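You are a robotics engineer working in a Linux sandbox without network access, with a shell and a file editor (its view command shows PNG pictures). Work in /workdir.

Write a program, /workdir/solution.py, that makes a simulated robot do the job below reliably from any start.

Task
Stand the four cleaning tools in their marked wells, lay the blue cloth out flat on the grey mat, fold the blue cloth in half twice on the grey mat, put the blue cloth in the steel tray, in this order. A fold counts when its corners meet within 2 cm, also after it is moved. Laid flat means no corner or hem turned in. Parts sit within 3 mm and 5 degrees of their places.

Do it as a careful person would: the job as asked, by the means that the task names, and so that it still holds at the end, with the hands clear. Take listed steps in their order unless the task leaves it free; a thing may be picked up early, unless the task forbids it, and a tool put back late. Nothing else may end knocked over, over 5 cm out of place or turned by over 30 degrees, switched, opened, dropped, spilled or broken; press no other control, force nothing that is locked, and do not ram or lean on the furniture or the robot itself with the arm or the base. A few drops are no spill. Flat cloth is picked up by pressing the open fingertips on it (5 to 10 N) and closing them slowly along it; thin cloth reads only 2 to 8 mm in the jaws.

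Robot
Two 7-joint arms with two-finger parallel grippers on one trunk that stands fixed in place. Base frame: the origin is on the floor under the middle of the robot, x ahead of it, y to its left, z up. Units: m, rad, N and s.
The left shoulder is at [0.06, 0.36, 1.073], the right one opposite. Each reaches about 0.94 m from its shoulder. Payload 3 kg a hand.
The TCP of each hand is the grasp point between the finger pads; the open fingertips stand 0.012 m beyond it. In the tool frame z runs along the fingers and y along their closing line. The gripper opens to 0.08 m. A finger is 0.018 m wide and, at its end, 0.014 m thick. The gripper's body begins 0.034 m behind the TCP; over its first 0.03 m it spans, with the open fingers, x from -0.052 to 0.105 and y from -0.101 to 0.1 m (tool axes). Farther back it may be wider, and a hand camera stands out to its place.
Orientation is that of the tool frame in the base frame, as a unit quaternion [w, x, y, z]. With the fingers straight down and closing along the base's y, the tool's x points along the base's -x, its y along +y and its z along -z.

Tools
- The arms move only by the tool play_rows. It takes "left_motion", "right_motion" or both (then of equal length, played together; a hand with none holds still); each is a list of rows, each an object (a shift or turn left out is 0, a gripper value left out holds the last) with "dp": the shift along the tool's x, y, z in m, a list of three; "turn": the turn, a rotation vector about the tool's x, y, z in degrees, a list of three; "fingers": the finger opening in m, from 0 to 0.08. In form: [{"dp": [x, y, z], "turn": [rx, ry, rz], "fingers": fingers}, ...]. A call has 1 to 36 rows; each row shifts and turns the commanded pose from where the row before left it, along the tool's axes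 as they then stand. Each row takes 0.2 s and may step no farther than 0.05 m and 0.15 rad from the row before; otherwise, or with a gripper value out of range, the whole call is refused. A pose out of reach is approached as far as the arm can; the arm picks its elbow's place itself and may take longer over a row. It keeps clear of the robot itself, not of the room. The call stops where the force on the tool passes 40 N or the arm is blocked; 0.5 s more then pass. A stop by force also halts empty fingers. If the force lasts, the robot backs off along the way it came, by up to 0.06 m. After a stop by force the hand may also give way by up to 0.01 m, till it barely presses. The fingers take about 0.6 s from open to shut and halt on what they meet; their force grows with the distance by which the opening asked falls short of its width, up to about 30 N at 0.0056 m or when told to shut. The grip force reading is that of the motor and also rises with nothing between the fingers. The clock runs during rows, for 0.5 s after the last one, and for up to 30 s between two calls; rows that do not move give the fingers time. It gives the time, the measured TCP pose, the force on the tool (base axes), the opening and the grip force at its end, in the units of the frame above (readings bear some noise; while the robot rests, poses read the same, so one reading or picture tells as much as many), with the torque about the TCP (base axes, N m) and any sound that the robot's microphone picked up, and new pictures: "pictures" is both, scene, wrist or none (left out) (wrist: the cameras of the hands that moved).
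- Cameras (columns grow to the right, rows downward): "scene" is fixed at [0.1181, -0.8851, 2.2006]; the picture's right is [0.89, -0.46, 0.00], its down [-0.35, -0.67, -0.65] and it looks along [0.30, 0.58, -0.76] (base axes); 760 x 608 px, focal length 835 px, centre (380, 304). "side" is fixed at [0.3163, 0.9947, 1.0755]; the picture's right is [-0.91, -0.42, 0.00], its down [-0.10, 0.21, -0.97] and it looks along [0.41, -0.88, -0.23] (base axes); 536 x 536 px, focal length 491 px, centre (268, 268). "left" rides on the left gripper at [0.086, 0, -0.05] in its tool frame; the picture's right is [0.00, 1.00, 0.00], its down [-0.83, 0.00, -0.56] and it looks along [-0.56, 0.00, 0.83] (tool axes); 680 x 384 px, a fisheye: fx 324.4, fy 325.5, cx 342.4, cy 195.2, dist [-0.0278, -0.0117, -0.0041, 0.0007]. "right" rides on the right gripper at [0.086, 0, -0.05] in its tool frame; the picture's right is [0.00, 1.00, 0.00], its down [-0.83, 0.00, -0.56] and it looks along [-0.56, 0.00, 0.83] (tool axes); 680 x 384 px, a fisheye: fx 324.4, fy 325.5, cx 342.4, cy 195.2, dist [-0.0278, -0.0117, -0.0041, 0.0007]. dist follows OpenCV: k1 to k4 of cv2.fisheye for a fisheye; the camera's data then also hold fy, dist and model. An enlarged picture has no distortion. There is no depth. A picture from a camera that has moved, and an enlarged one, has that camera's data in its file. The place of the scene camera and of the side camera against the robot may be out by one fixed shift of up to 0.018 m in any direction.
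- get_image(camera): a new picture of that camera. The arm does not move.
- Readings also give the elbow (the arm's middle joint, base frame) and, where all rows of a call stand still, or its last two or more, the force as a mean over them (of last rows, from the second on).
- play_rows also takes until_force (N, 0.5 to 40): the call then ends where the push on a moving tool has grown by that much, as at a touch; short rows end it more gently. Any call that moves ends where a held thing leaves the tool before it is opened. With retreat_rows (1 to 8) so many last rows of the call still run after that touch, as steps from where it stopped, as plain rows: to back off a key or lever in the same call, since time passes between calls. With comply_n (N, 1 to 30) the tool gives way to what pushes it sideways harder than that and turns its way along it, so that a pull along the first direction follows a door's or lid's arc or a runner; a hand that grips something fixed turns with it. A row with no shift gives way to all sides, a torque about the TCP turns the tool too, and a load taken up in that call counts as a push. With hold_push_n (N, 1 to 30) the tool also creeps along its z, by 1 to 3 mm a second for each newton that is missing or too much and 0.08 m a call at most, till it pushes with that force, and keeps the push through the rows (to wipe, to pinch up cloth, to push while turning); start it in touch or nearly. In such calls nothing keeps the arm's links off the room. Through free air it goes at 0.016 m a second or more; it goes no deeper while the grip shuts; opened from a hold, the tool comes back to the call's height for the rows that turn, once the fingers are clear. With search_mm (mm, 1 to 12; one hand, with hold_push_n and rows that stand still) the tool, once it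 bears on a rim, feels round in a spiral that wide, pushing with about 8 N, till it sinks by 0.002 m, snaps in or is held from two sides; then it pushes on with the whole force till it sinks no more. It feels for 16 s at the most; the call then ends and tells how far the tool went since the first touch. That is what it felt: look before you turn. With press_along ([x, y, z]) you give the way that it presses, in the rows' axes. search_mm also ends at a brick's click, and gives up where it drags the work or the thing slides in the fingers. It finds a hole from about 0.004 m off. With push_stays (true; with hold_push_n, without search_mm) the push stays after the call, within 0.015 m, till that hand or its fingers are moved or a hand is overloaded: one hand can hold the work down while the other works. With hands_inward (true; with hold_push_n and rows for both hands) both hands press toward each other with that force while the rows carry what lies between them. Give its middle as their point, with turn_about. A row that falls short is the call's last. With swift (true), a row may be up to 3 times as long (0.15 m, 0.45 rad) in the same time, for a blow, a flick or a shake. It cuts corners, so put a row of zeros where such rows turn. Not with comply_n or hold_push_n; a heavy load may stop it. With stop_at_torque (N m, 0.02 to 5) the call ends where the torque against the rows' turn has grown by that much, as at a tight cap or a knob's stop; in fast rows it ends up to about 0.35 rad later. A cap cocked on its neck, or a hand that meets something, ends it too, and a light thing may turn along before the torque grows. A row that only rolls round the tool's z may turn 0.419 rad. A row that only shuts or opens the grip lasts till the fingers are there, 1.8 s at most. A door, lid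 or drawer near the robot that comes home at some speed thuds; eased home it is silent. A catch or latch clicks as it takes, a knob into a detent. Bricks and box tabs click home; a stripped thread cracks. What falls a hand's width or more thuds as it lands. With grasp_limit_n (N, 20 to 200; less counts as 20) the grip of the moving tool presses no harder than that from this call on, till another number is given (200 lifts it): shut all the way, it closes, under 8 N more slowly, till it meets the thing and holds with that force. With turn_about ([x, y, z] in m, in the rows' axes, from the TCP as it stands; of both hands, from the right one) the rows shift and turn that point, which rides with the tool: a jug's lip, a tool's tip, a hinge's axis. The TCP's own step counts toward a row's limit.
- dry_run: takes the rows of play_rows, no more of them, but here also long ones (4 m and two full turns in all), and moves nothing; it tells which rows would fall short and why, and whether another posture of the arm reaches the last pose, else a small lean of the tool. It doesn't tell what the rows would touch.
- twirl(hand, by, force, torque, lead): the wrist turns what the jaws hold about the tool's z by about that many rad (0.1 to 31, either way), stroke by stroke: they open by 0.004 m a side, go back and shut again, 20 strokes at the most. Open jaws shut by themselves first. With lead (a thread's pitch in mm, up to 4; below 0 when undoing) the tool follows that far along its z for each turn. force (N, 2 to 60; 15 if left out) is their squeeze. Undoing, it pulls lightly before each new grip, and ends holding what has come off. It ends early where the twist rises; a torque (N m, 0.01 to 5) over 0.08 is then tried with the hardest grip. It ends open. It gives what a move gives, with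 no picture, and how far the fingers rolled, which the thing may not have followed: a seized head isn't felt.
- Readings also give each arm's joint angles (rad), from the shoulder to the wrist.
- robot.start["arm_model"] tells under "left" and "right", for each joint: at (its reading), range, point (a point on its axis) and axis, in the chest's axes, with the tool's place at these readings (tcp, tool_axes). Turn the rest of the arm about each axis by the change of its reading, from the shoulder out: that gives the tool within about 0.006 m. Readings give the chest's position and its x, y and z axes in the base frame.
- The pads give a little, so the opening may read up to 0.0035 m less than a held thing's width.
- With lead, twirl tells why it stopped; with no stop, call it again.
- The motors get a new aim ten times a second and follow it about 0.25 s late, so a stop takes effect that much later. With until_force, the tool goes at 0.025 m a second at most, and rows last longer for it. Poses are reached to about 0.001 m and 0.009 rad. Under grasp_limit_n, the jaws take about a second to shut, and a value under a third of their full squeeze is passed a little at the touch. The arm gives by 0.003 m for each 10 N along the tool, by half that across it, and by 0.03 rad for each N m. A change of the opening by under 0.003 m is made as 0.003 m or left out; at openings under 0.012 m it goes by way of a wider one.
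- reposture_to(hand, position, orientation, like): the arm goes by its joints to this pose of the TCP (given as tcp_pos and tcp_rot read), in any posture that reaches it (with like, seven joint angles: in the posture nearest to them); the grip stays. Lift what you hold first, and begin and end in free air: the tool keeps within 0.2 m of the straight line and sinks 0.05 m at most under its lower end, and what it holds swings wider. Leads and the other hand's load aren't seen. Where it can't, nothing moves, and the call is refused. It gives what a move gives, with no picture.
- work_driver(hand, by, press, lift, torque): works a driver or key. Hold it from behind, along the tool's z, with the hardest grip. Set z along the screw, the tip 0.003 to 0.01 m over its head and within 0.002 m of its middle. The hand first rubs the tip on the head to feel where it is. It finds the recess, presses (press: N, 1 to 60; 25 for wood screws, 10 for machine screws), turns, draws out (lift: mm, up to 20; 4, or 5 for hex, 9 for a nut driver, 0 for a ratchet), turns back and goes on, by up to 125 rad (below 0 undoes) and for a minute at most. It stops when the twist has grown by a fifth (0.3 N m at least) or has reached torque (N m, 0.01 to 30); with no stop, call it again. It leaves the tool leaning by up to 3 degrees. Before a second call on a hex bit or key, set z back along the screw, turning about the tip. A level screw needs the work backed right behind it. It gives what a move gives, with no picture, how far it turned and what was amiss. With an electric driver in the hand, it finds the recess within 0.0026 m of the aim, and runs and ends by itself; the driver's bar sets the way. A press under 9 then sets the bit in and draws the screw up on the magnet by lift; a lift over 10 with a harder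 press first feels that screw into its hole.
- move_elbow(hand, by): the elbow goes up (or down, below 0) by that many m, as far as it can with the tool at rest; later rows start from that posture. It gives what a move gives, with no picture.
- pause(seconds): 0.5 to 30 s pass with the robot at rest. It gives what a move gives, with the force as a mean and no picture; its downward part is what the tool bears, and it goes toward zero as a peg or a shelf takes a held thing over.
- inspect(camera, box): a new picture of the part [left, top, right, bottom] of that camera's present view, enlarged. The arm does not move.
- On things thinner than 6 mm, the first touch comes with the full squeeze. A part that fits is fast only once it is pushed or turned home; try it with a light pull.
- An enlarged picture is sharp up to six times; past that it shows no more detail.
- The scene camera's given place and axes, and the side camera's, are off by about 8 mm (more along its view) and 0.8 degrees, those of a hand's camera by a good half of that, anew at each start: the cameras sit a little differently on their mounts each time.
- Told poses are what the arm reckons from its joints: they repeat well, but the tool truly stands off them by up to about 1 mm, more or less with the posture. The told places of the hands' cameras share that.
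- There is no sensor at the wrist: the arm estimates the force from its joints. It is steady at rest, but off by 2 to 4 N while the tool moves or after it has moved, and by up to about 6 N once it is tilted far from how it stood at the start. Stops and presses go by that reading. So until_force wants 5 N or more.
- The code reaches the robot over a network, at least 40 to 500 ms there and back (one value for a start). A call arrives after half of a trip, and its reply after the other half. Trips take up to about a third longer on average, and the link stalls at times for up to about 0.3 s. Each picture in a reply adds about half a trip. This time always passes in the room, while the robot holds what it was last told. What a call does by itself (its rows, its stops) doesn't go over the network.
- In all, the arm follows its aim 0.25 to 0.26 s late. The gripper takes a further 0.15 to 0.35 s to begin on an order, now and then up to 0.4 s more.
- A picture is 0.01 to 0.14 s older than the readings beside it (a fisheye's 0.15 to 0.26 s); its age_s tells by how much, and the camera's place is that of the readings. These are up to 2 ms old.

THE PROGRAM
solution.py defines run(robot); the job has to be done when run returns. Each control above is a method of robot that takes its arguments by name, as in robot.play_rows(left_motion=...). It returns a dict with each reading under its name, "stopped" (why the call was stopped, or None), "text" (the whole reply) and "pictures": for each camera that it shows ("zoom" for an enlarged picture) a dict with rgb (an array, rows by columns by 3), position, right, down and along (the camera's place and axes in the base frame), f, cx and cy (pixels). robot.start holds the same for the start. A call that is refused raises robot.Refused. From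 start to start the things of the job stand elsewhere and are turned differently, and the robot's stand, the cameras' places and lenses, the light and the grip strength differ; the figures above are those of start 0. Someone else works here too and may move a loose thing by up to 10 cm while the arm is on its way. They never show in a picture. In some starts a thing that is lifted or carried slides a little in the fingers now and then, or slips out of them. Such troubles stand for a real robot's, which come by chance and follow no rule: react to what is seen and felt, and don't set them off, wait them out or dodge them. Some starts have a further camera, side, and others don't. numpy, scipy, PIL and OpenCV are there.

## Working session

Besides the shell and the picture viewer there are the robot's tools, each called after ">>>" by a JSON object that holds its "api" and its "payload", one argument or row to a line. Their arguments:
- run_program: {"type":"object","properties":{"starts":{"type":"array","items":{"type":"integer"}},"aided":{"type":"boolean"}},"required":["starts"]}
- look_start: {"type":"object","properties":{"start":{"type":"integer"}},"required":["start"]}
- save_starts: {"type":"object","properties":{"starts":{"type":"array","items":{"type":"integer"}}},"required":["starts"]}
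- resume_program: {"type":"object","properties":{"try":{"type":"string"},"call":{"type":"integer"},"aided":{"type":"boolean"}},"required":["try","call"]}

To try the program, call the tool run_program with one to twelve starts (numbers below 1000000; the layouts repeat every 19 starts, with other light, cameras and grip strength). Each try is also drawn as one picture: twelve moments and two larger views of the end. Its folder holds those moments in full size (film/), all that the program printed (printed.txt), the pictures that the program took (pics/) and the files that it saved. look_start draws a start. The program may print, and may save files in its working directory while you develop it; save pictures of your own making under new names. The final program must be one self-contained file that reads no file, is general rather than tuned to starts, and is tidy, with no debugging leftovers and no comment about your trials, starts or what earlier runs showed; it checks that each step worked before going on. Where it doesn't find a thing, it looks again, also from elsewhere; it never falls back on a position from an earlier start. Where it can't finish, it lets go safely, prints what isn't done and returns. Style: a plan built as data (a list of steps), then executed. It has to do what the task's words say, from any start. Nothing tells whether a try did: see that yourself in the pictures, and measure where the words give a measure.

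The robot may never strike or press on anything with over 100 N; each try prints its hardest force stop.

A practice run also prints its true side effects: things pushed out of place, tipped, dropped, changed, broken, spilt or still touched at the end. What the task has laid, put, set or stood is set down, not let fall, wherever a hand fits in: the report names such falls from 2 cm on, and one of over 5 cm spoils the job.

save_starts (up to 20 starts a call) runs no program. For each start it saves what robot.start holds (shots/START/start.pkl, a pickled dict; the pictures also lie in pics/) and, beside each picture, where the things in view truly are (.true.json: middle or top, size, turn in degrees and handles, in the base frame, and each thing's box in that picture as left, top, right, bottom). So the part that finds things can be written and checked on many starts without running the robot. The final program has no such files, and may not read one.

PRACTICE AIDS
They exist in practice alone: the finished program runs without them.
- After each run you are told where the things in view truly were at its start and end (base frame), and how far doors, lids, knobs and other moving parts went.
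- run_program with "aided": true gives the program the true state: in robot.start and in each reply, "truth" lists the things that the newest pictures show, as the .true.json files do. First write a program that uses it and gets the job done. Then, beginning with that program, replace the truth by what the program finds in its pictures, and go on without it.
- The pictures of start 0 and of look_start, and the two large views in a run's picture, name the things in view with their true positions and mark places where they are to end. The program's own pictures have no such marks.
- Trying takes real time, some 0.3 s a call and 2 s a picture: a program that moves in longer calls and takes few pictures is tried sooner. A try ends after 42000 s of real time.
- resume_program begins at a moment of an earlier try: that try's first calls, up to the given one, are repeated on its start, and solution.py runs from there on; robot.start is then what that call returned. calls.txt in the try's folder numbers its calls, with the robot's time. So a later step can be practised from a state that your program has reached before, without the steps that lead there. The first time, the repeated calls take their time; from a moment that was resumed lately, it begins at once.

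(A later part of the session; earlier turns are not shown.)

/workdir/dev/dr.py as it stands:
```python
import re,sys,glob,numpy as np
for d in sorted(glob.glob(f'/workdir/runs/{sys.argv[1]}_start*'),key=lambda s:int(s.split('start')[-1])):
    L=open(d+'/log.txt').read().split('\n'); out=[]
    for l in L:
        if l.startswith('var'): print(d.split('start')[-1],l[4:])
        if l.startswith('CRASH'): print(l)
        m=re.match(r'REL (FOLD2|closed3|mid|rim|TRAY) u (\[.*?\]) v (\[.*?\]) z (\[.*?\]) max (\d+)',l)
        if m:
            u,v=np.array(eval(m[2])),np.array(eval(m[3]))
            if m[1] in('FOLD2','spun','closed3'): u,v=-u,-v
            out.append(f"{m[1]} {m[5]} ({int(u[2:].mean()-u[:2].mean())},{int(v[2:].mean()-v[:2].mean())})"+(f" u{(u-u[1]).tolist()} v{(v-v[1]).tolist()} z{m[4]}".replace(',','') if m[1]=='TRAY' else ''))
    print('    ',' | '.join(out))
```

>>> {"api": "run_program", "payload": {
  "starts": [0,1,2,3,4,5,6,7,8,9,11,14],
  "aided": true
}}

```text
start 0: the program ran to its end; ended at 146 s after 61 calls; force stops 0; side effects: none; picture: runs/024_start0/film.png
truly, at the start (base frame, m): dust blower middle [0.562, 0.526, 0.797], turned 94.0 degrees; dropper bottle middle [0.863, 0.533, 0.785], turned 16.0 degrees; swab tube middle [0.635, 0.5, 0.789], turned -106.0 degrees; lens brush middle [0.76, 0.489, 0.791], turned -67.0 degrees; blue cloth middle [0.635, -0.203, 0.746], its own corners [[0.568, -0.313, 0.741], [0.723, -0.351, 0.741], [0.626, -0.121, 0.749], [0.561, -0.05, 0.741]], 51% lying open; grey mat top [0.718, 0.165, 0.742], turned -90.0 degrees; steel tray top [0.863, -0.16, 0.744], turned -90.0 degrees
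truly, at the end (base frame, m): dust blower middle [0.562, 0.526, 0.797], turned 94.0 degrees; dropper bottle middle [0.863, 0.533, 0.785], turned 16.0 degrees; swab tube middle [0.635, 0.5, 0.789], turned -106.0 degrees; lens brush middle [0.76, 0.489, 0.791], turned -67.0 degrees; blue cloth middle [0.831, -0.176, 0.75], its own corners [[0.791, -0.092, 0.746], [0.793, -0.093, 0.747], [0.792, -0.092, 0.748], [0.783, -0.108, 0.749]], 24% lying open; grey mat top [0.718, 0.165, 0.742], turned -90.0 degrees; steel tray top [0.863, -0.16, 0.744], turned -90.0 degrees; steel tray middle [0.863, -0.16, 0.752], turned -90.0 degrees; thumb nut middle [0.718, 0.698, 0.746], turned 90.0 degrees

start 1: the program ran to its end; ended at 146 s after 60 calls; force stops 0; side effects: none; picture: runs/024_start1/film.png
truly, at the start (base frame, m): dust blower middle [0.792, 0.562, 0.797], turned 124.0 degrees; dropper bottle middle [0.695, 0.59, 0.785], turned -121.0 degrees; swab tube middle [0.73, 0.542, 0.789], turned -91.0 degrees; lens brush middle [0.694, 0.522, 0.791], turned -84.0 degrees; blue cloth middle [0.565, -0.153, 0.746], its own corners [[0.492, -0.26, 0.741], [0.644, -0.306, 0.741], [0.561, -0.072, 0.749], [0.501, 0.004, 0.741]], 51% lying open; grey mat top [0.668, 0.215, 0.742], turned -90.0 degrees; steel tray top [0.813, -0.11, 0.744], turned -90.0 degrees; steel tray middle [0.813, -0.11, 0.752], turned -90.0 degrees
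truly, at the end (base frame, m): dust blower middle [0.792, 0.562, 0.797], turned 124.0 degrees; dropper bottle middle [0.695, 0.59, 0.785], turned -121.0 degrees; swab tube middle [0.73, 0.542, 0.789], turned -91.0 degrees; lens brush middle [0.694, 0.522, 0.791], turned -84.0 degrees; blue cloth middle [0.806, -0.113, 0.748], its own corners [[0.778, -0.009, 0.753], [0.781, -0.016, 0.75], [0.787, -0.034, 0.748], [0.786, -0.04, 0.75]], 27% lying open; grey mat top [0.668, 0.215, 0.742], turned -90.0 degrees; steel tray top [0.813, -0.11, 0.744], turned -90.0 degrees; steel tray middle [0.813, -0.11, 0.752], turned -90.0 degrees; thumb nut middle [0.668, 0.748, 0.746], turned 90.0 degrees; leaflet middle [0.982, 0.278, 0.873], turned -82.0 degrees

start 2: the program ran to its end; ended at 154 s after 61 calls; force stops 0; side effects: none; picture: runs/024_start2/film.png
truly, at the start (base frame, m): dust blower middle [0.591, 0.404, 0.797], turned 59.0 degrees; dropper bottle middle [0.826, 0.402, 0.785], turned -64.0 degrees; swab tube middle [0.75, 0.365, 0.789], turned -91.0 degrees; lens brush middle [0.688, 0.413, 0.791], turned -91.0 degrees; blue cloth middle [0.591, -0.299, 0.746], its own corners [[0.503, -0.394, 0.741], [0.647, -0.462, 0.741], [0.598, -0.218, 0.75], [0.55, -0.134, 0.741]], 50% lying open; grey mat top [0.718, 0.065, 0.742], turned -90.0 degrees; steel tray top [0.863, -0.26, 0.744], turned -90.0 degrees
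truly, at the end (base frame, m): dust blower middle [0.591, 0.404, 0.797], turned 59.0 degrees; dropper bottle middle [0.826, 0.402, 0.785], turned -64.0 degrees; swab tube middle [0.75, 0.365, 0.789], turned -91.0 degrees; lens brush middle [0.688, 0.413, 0.791], turned -91.0 degrees; blue cloth middle [0.847, -0.262, 0.748], its own corners [[0.785, -0.183, 0.747], [0.787, -0.184, 0.748], [0.801, -0.182, 0.746], [0.811, -0.202, 0.749]], 27% lying open; grey mat top [0.718, 0.065, 0.742], turned -90.0 degrees; steel tray top [0.863, -0.26, 0.744], turned -90.0 degrees; steel tray middle [0.863, -0.26, 0.752], turned -90.0 degrees; thumb nut middle [0.718, 0.598, 0.746], turned 90.0 degrees

start 3: the program ran to its end; ended at 144 s after 62 calls; force stops 0; side effects: none; picture: runs/024_start3/film.png
truly, at the start (base frame, m): dust blower middle [0.575, 0.518, 0.797], turned 129.0 degrees; dropper bottle middle [0.842, 0.517, 0.785], turned 152.0 degrees; swab tube middle [0.763, 0.512, 0.789], turned -84.0 degrees; lens brush middle [0.635, 0.493, 0.791], turned -96.0 degrees; blue cloth middle [0.601, -0.191, 0.746], its own corners [[0.514, -0.286, 0.741], [0.659, -0.353, 0.741], [0.609, -0.109, 0.749], [0.559, -0.026, 0.741]], 51% lying open; grey mat top [0.718, 0.165, 0.742], turned -90.0 degrees; steel tray top [0.863, -0.16, 0.744], turned -90.0 degrees; steel tray middle [0.863, -0.16, 0.752], turned -90.0 degrees
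truly, at the end (base frame, m): dust blower middle [0.575, 0.518, 0.797], turned 129.0 degrees; dropper bottle middle [0.842, 0.517, 0.785], turned 152.0 degrees; swab tube middle [0.763, 0.512, 0.789], turned -84.0 degrees; lens brush middle [0.635, 0.493, 0.791], turned -96.0 degrees; blue cloth middle [0.856, -0.157, 0.748], its own corners [[0.79, -0.087, 0.745], [0.789, -0.087, 0.745], [0.801, -0.085, 0.747], [0.8, -0.104, 0.749]], 25% lying open; grey mat top [0.718, 0.165, 0.742], turned -90.0 degrees; steel tray top [0.863, -0.16, 0.744], turned -90.0 degrees; steel tray middle [0.863, -0.16, 0.752], turned -90.0 degrees; thumb nut middle [0.718, 0.698, 0.746], turned 90.0 degrees

start 4: the program ran to its end; ended at 140 s after 61 calls; force stops 0; side effects: none; picture: runs/024_start4/film.png
truly, at the start (base frame, m): dust blower middle [0.569, 0.405, 0.797], turned 84.0 degrees; dropper bottle middle [0.563, 0.329, 0.785], turned 33.0 degrees; swab tube middle [0.782, 0.365, 0.789], turned -86.0 degrees; lens brush middle [0.655, 0.413, 0.791], turned -71.0 degrees; blue cloth middle [0.621, -0.301, 0.746], its own corners [[0.561, -0.415, 0.741], [0.718, -0.443, 0.741], [0.607, -0.22, 0.749], [0.539, -0.152, 0.741]], 51% lying open; grey mat top [0.718, 0.065, 0.742], turned -90.0 degrees; steel tray top [0.863, -0.26, 0.744], turned -90.0 degrees; thumb nut middle [0.718, 0.598, 0.746], turned 90.0 degrees; thumb nut middle [0.788, 0.598, 0.746], turned 90.0 degrees
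truly, at the end (base frame, m): dust blower middle [0.569, 0.405, 0.797], turned 84.0 degrees; dropper bottle middle [0.563, 0.329, 0.785], turned 33.0 degrees; swab tube middle [0.782, 0.365, 0.789], turned -86.0 degrees; lens brush middle [0.655, 0.413, 0.791], turned -71.0 degrees; blue cloth middle [0.832, -0.27, 0.749], its own corners [[0.785, -0.177, 0.747], [0.783, -0.188, 0.748], [0.779, -0.206, 0.748], [0.781, -0.208, 0.749]], 25% lying open; grey mat top [0.718, 0.065, 0.742], turned -90.0 degrees; steel tray top [0.863, -0.26, 0.744], turned -90.0 degrees; steel tray middle [0.863, -0.26, 0.752], turned -90.0 degrees; thumb nut middle [0.718, 0.598, 0.746], turned 90.0 degrees

start 5: the program ran to its end; ended at 149 s after 63 calls; force stops 1, the hardest at 40 N; side effects: none; picture: runs/024_start5/film.png
truly, at the start (base frame, m): dust blower middle [0.397, 0.436, 0.797], turned -87.0 degrees; dropper bottle middle [0.774, 0.473, 0.785], turned 68.0 degrees; swab tube middle [0.562, 0.49, 0.789], turned -58.0 degrees; lens brush middle [0.464, 0.42, 0.791], turned -97.0 degrees; blue cloth middle [0.434, -0.216, 0.746], its own corners [[0.363, -0.328, 0.741], [0.521, -0.365, 0.741], [0.426, -0.135, 0.749], [0.362, -0.062, 0.741]], 51% lying open; grey mat top [0.568, 0.115, 0.742], turned -90.0 degrees; steel tray top [0.713, -0.21, 0.744], turned -90.0 degrees; steel tray middle [0.713, -0.21, 0.752], turned -90.0 degrees
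truly, at the end (base frame, m): dust blower middle [0.397, 0.436, 0.797], turned -87.0 degrees; dropper bottle middle [0.774, 0.473, 0.785], turned 68.0 degrees; swab tube middle [0.562, 0.49, 0.789], turned -58.0 degrees; lens brush middle [0.464, 0.42, 0.791], turned -97.0 degrees; blue cloth middle [0.713, -0.212, 0.747], its own corners [[0.708, -0.109, 0.751], [0.711, -0.113, 0.749], [0.722, -0.123, 0.747], [0.727, -0.14, 0.749]], 28% lying open; grey mat top [0.568, 0.115, 0.742], turned -90.0 degrees; steel tray top [0.713, -0.21, 0.744], turned -90.0 degrees; steel tray middle [0.713, -0.21, 0.752], turned -90.0 degrees; thumb nut middle [0.568, 0.648, 0.746], turned 90.0 degrees

start 6: the program ran to its end; ended at 163 s after 61 calls; force stops 0; side effects: none; picture: runs/024_start6/film.png
truly, at the start (base frame, m): dust blower middle [0.578, 0.46, 0.797], turned 70.0 degrees; dropper bottle middle [0.649, 0.495, 0.785], turned -121.0 degrees; swab tube middle [0.854, 0.47, 0.789], turned -86.0 degrees; lens brush middle [0.752, 0.453, 0.791], turned -117.0 degrees; blue cloth middle [0.628, -0.226, 0.746], its own corners [[0.56, -0.337, 0.741], [0.715, -0.374, 0.741], [0.619, -0.145, 0.749], [0.555, -0.073, 0.741]], 52% lying open; grey mat top [0.768, 0.115, 0.742], turned -90.0 degrees; steel tray top [0.913, -0.21, 0.744], turned -90.0 degrees; steel tray middle [0.913, -0.21, 0.752], turned -90.0 degrees
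truly, at the end (base frame, m): dust blower middle [0.578, 0.46, 0.797], turned 70.0 degrees; dropper bottle middle [0.649, 0.495, 0.785], turned -121.0 degrees; swab tube middle [0.854, 0.47, 0.789], turned -86.0 degrees; lens brush middle [0.752, 0.453, 0.791], turned -117.0 degrees; blue cloth middle [0.886, -0.199, 0.754], its own corners [[0.869, -0.067, 0.747], [0.804, -0.126, 0.766], [0.856, -0.145, 0.748], [0.812, -0.234, 0.75]], 32% lying open; grey mat top [0.768, 0.115, 0.742], turned -90.0 degrees; steel tray top [0.913, -0.21, 0.744], turned -90.0 degrees; steel tray middle [0.913, -0.21, 0.752], turned -90.0 degrees; leaflet middle [1.075, 0.167, 0.873], turned -90.0 degrees; thumb nut middle [0.768, 0.648, 0.746], turned 90.0 degrees

start 7: the program ran to its end; ended at 156 s after 62 calls; force stops 0; side effects: none; picture: runs/024_start7/film.png
truly, at the start (base frame, m): dust blower middle [0.524, 0.376, 0.797], turned -86.0 degrees; dropper bottle middle [0.614, 0.437, 0.785], turned 36.0 degrees; swab tube middle [0.744, 0.397, 0.789], turned -72.0 degrees; lens brush middle [0.681, 0.405, 0.791], turned -58.0 degrees; blue cloth middle [0.537, -0.288, 0.746], its own corners [[0.483, -0.405, 0.741], [0.641, -0.425, 0.741], [0.52, -0.208, 0.749], [0.447, -0.144, 0.741]], 51% lying open; grey mat top [0.618, 0.065, 0.742], turned -90.0 degrees; steel tray top [0.763, -0.26, 0.744], turned -90.0 degrees; steel tray middle [0.763, -0.26, 0.752], turned -90.0 degrees
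truly, at the end (base frame, m): dust blower middle [0.524, 0.376, 0.797], turned -86.0 degrees; dropper bottle middle [0.614, 0.437, 0.785], turned 36.0 degrees; swab tube middle [0.744, 0.397, 0.789], turned -72.0 degrees; lens brush middle [0.681, 0.405, 0.791], turned -58.0 degrees; blue cloth middle [0.768, -0.253, 0.747], its own corners [[0.708, -0.177, 0.745], [0.709, -0.18, 0.747], [0.716, -0.177, 0.749], [0.713, -0.193, 0.749]], 26% lying open; grey mat top [0.618, 0.065, 0.742], turned -90.0 degrees; steel tray top [0.763, -0.26, 0.744], turned -90.0 degrees; steel tray middle [0.763, -0.26, 0.752], turned -90.0 degrees; thumb nut middle [0.618, 0.598, 0.746], turned 90.0 degrees

start 8: the program ran to its end; ended at 139 s after 60 calls; force stops 0; side effects: none; picture: runs/024_start8/film.png
truly, at the start (base frame, m): dust blower middle [0.487, 0.431, 0.797], turned 128.0 degrees; dropper bottle middle [0.734, 0.407, 0.785], turned 43.0 degrees; swab tube middle [0.601, 0.435, 0.789], turned -103.0 degrees; lens brush middle [0.631, 0.381, 0.791], turned -92.0 degrees; blue cloth middle [0.497, -0.282, 0.746], its own corners [[0.449, -0.404, 0.741], [0.609, -0.413, 0.741], [0.475, -0.204, 0.749], [0.398, -0.144, 0.741]], 51% lying open; grey mat top [0.618, 0.065, 0.742], turned -90.0 degrees; steel tray top [0.763, -0.26, 0.744], turned -90.0 degrees; thumb nut middle [0.618, 0.598, 0.746], turned 90.0 degrees; steel tray middle [0.763, -0.26, 0.752], turned -90.0 degrees; thumb nut middle [0.688, 0.598, 0.746], turned 90.0 degrees; thumb nut middle [0.758, 0.598, 0.746], turned 90.0 degrees
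truly, at the end (base frame, m): dust blower middle [0.487, 0.431, 0.797], turned 128.0 degrees; dropper bottle middle [0.734, 0.407, 0.785], turned 43.0 degrees; swab tube middle [0.601, 0.435, 0.789], turned -103.0 degrees; lens brush middle [0.631, 0.381, 0.791], turned -92.0 degrees; blue cloth middle [0.77, -0.261, 0.747], its own corners [[0.755, -0.16, 0.749], [0.758, -0.165, 0.748], [0.773, -0.171, 0.747], [0.768, -0.181, 0.749]], 28% lying open; grey mat top [0.618, 0.065, 0.742], turned -90.0 degrees; steel tray top [0.763, -0.26, 0.744], turned -90.0 degrees; steel tray middle [0.763, -0.26, 0.752], turned -90.0 degrees; thumb nut middle [0.618, 0.598, 0.746], turned 90.0 degrees

start 9: the program ran to its end; ended at 147 s after 62 calls; force stops 0; side effects: none; picture: runs/024_start9/film.png
truly, at the start (base frame, m): dust blower middle [0.561, 0.563, 0.797], turned -99.0 degrees; dropper bottle middle [0.784, 0.497, 0.785], turned -113.0 degrees; swab tube middle [0.84, 0.432, 0.789], turned -56.0 degrees; lens brush middle [0.601, 0.491, 0.791], turned -64.0 degrees; blue cloth middle [0.548, -0.184, 0.746], its own corners [[0.459, -0.277, 0.741], [0.601, -0.348, 0.741], [0.558, -0.103, 0.749], [0.511, -0.019, 0.741]], 51% lying open; grey mat top [0.668, 0.165, 0.742], turned -90.0 degrees; steel tray top [0.813, -0.16, 0.744], turned -90.0 degrees; steel tray middle [0.813, -0.16, 0.752], turned -90.0 degrees; thumb nut middle [0.668, 0.698, 0.746], turned 90.0 degrees
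truly, at the end (base frame, m): dust blower middle [0.561, 0.563, 0.797], turned -99.0 degrees; dropper bottle middle [0.784, 0.497, 0.785], turned -113.0 degrees; swab tube middle [0.84, 0.432, 0.789], turned -56.0 degrees; lens brush middle [0.601, 0.491, 0.791], turned -64.0 degrees; blue cloth middle [0.805, -0.159, 0.748], its own corners [[0.755, -0.067, 0.748], [0.754, -0.08, 0.748], [0.755, -0.09, 0.748], [0.758, -0.098, 0.75]], 26% lying open; grey mat top [0.668, 0.165, 0.742], turned -90.0 degrees; steel tray top [0.813, -0.16, 0.744], turned -90.0 degrees; steel tray middle [0.813, -0.16, 0.752], turned -90.0 degrees; thumb nut middle [0.668, 0.698, 0.746], turned 90.0 degrees

start 11: the program ran to its end; ended at 151 s after 62 calls; force stops 1, the hardest at 40 N; side effects: none; picture: runs/024_start11/film.png
truly, at the start (base frame, m): dust blower middle [0.499, 0.408, 0.797], turned 115.0 degrees; dropper bottle middle [0.567, 0.418, 0.785], turned 75.0 degrees; swab tube middle [0.844, 0.401, 0.789], turned -60.0 degrees; lens brush middle [0.719, 0.486, 0.791], turned -106.0 degrees; blue cloth middle [0.551, -0.213, 0.746], its own corners [[0.476, -0.318, 0.741], [0.627, -0.367, 0.741], [0.552, -0.127, 0.746], [0.489, -0.054, 0.743]], 51% lying open; grey mat top [0.668, 0.115, 0.742], turned -90.0 degrees; steel tray top [0.813, -0.21, 0.744], turned -90.0 degrees; steel tray middle [0.813, -0.21, 0.752], turned -90.0 degrees; thumb nut middle [0.668, 0.648, 0.746], turned 90.0 degrees; thumb nut middle [0.738, 0.648, 0.746], turned 90.0 degrees
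truly, at the end (base frame, m): dust blower middle [0.499, 0.408, 0.797], turned 115.0 degrees; dropper bottle middle [0.567, 0.418, 0.785], turned 75.0 degrees; swab tube middle [0.844, 0.401, 0.789], turned -60.0 degrees; lens brush middle [0.719, 0.486, 0.791], turned -106.0 degrees; blue cloth middle [0.803, -0.206, 0.747], its own corners [[0.727, -0.145, 0.746], [0.728, -0.145, 0.746], [0.736, -0.142, 0.747], [0.742, -0.161, 0.752]], 26% lying open; grey mat top [0.668, 0.115, 0.742], turned -90.0 degrees; steel tray top [0.813, -0.21, 0.744], turned -90.0 degrees; steel tray middle [0.813, -0.21, 0.752], turned -90.0 degrees; thumb nut middle [0.668, 0.648, 0.746], turned 90.0 degrees

start 14: the program ran to its end; ended at 145 s after 61 calls; force stops 0; side effects: none; picture: runs/024_start14/film.png
truly, at the start (base frame, m): dust blower middle [0.789, 0.495, 0.797], turned -8.0 degrees; dropper bottle middle [0.702, 0.55, 0.785], turned 155.0 degrees; swab tube middle [0.646, 0.509, 0.789], turned -107.0 degrees; lens brush middle [0.524, 0.487, 0.791], turned -70.0 degrees; blue cloth middle [0.539, -0.182, 0.746], its own corners [[0.468, -0.293, 0.741], [0.624, -0.333, 0.741], [0.533, -0.1, 0.749], [0.469, -0.028, 0.741]], 51% lying open; grey mat top [0.618, 0.165, 0.742], turned -90.0 degrees; steel tray top [0.763, -0.16, 0.744], turned -90.0 degrees; thumb nut middle [0.618, 0.698, 0.746], turned 90.0 degrees; thumb nut middle [0.688, 0.698, 0.746], turned 90.0 degrees; steel tray middle [0.763, -0.16, 0.752], turned -90.0 degrees; thumb nut middle [0.758, 0.698, 0.746], turned 90.0 degrees
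truly, at the end (base frame, m): dust blower middle [0.789, 0.495, 0.797], turned -8.0 degrees; dropper bottle middle [0.702, 0.55, 0.785], turned 155.0 degrees; swab tube middle [0.646, 0.509, 0.789], turned -107.0 degrees; lens brush middle [0.524, 0.487, 0.791], turned -70.0 degrees; blue cloth middle [0.758, -0.16, 0.751], its own corners [[0.738, -0.061, 0.747], [0.74, -0.067, 0.747], [0.748, -0.068, 0.748], [0.749, -0.08, 0.748]], 24% lying open; grey mat top [0.618, 0.165, 0.742], turned -90.0 degrees; steel tray top [0.763, -0.16, 0.744], turned -90.0 degrees; steel tray middle [0.763, -0.16, 0.752], turned -90.0 degrees; thumb nut middle [0.618, 0.698, 0.746], turned 90.0 degrees; leaflet middle [0.921, 0.233, 0.873], turned -88.0 degrees
```

```bash
cd /workdir; ls; ls dev; python3 dev/dr.py 024; wc -l dev/*.py
```

```text
dev
pics
runs
shots
solution.py
start0
base.py
base2.py
base3.py
base4.py
base5.py
base6.py
base7.py
base8.py
base9.py
crop.py
dr.py
lg.sh
m.py
m0.jpg
m1.jpg
m2.jpg
m3.jpg
mk.sh
mont.py
o.jpg
o2.jpg
sumr.py
tr.py
zm.py
0 (0.02, 0.04, 0.8)
     FOLD2 14 (2,2) | closed3 10 (0,2) | mid 10 (0,2) | rim 15 (-4,-4) | TRAY 18 (-4,-7) u[-2 0 -1 -10] v[1 0 1 -15] z[3 4 5 6]
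1 (0.035, 0.04, 0.8)
     FOLD2 14 (4,-5) | closed3 16 (3,-7) | mid 21 (14,-5) | rim 32 (9,-24) | TRAY 32 (7,-24) u[-3 0 6 5] v[7 0 -18 -24] z[10 7 5 7]
2 (0.05, 0.04, 0.8)
     FOLD2 15 (4,2) | closed3 22 (5,-4) | mid 28 (14,-7) | rim 30 (16,-10) | TRAY 32 (20,-8) u[-2 0 14 24] v[1 0 2 -18] z[4 5 3 6]
3 (0.067, 0.04, 0.8)
     FOLD2 12 (4,5) | closed3 12 (2,4) | mid 18 (6,-2) | rim 18 (7,-6) | TRAY 21 (11,-7) u[1 0 12 11] v[0 0 2 -17] z[2 2 4 6]
4 (0.035, 0.045, 0.795)
     FOLD2 8 (3,0) | closed3 8 (2,-1) | mid 12 (8,-4) | rim 24 (-1,-19) | TRAY 31 (-4,-24) u[2 0 -4 -2] v[11 0 -18 -20] z[4 5 5 6]
5 (0.02, 0.045, 0.795)
     FOLD2 10 (4,-1) | closed3 16 (8,-1) | mid 26 (16,-6) | rim 30 (12,-16) | TRAY 36 (15,-20) u[-3 0 11 16] v[4 0 -10 -27] z[8 6 4 6]
6 (0.05, 0.04, 0.8)
     FOLD2 183 (6,-82) | closed3 173 (21,-75) | mid 159 (41,-64) | rim 155 (15,-75) | TRAY 176 (-2,-93) u[65 0 52 8] v[59 0 -19 -108] z[4 23 5 7]
7 (0.067, 0.045, 0.795)
     FOLD2 10 (2,0) | closed3 12 (1,-1) | mid 17 (6,-4) | rim 15 (4,-4) | TRAY 17 (6,-6) u[-1 0 7 4] v[3 0 3 -13] z[2 4 6 6]
8 (0.035, 0.04, 0.81)
     FOLD2 10 (4,2) | closed3 9 (2,0) | mid 15 (9,-5) | rim 18 (11,-9) | TRAY 25 (14,-13) u[-3 0 15 10] v[5 0 -6 -16] z[6 5 4 6]
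9 (0.05, 0.045, 0.795)
     FOLD2 11 (6,0) | closed3 12 (3,-4) | mid 20 (9,-10) | rim 26 (3,-17) | TRAY 31 (2,-20) u[1 0 1 4] v[13 0 -10 -18] z[5 5 5 7]
11 (0.067, 0.04, 0.81)
     FOLD2 14 (4,-3) | closed3 20 (3,-6) | mid 21 (8,-4) | rim 20 (8,-3) | TRAY 23 (11,-6) u[-1 0 8 14] v[0 0 3 -16] z[3 3 4 9]
14 (0.02, 0.04, 0.81)
     FOLD2 12 (3,3) | closed3 10 (3,2) | mid 12 (7,-1) | rim 14 (8,-6) | TRAY 22 (9,-10) u[-2 0 8 9] v[6 0 -1 -13] z[4 4 5 5]
  140 dev/base.py
  134 dev/base2.py
  119 dev/base3.py
   61 dev/base4.py
   79 dev/base5.py
   35 dev/base6.py
   67 dev/base7.py
   59 dev/base8.py
   74 dev/base9.py
    7 dev/crop.py
   12 dev/dr.py
   12 dev/m.py
   11 dev/mont.py
   12 dev/sumr.py
   12 dev/tr.py
    7 dev/zm.py
  841 total
```

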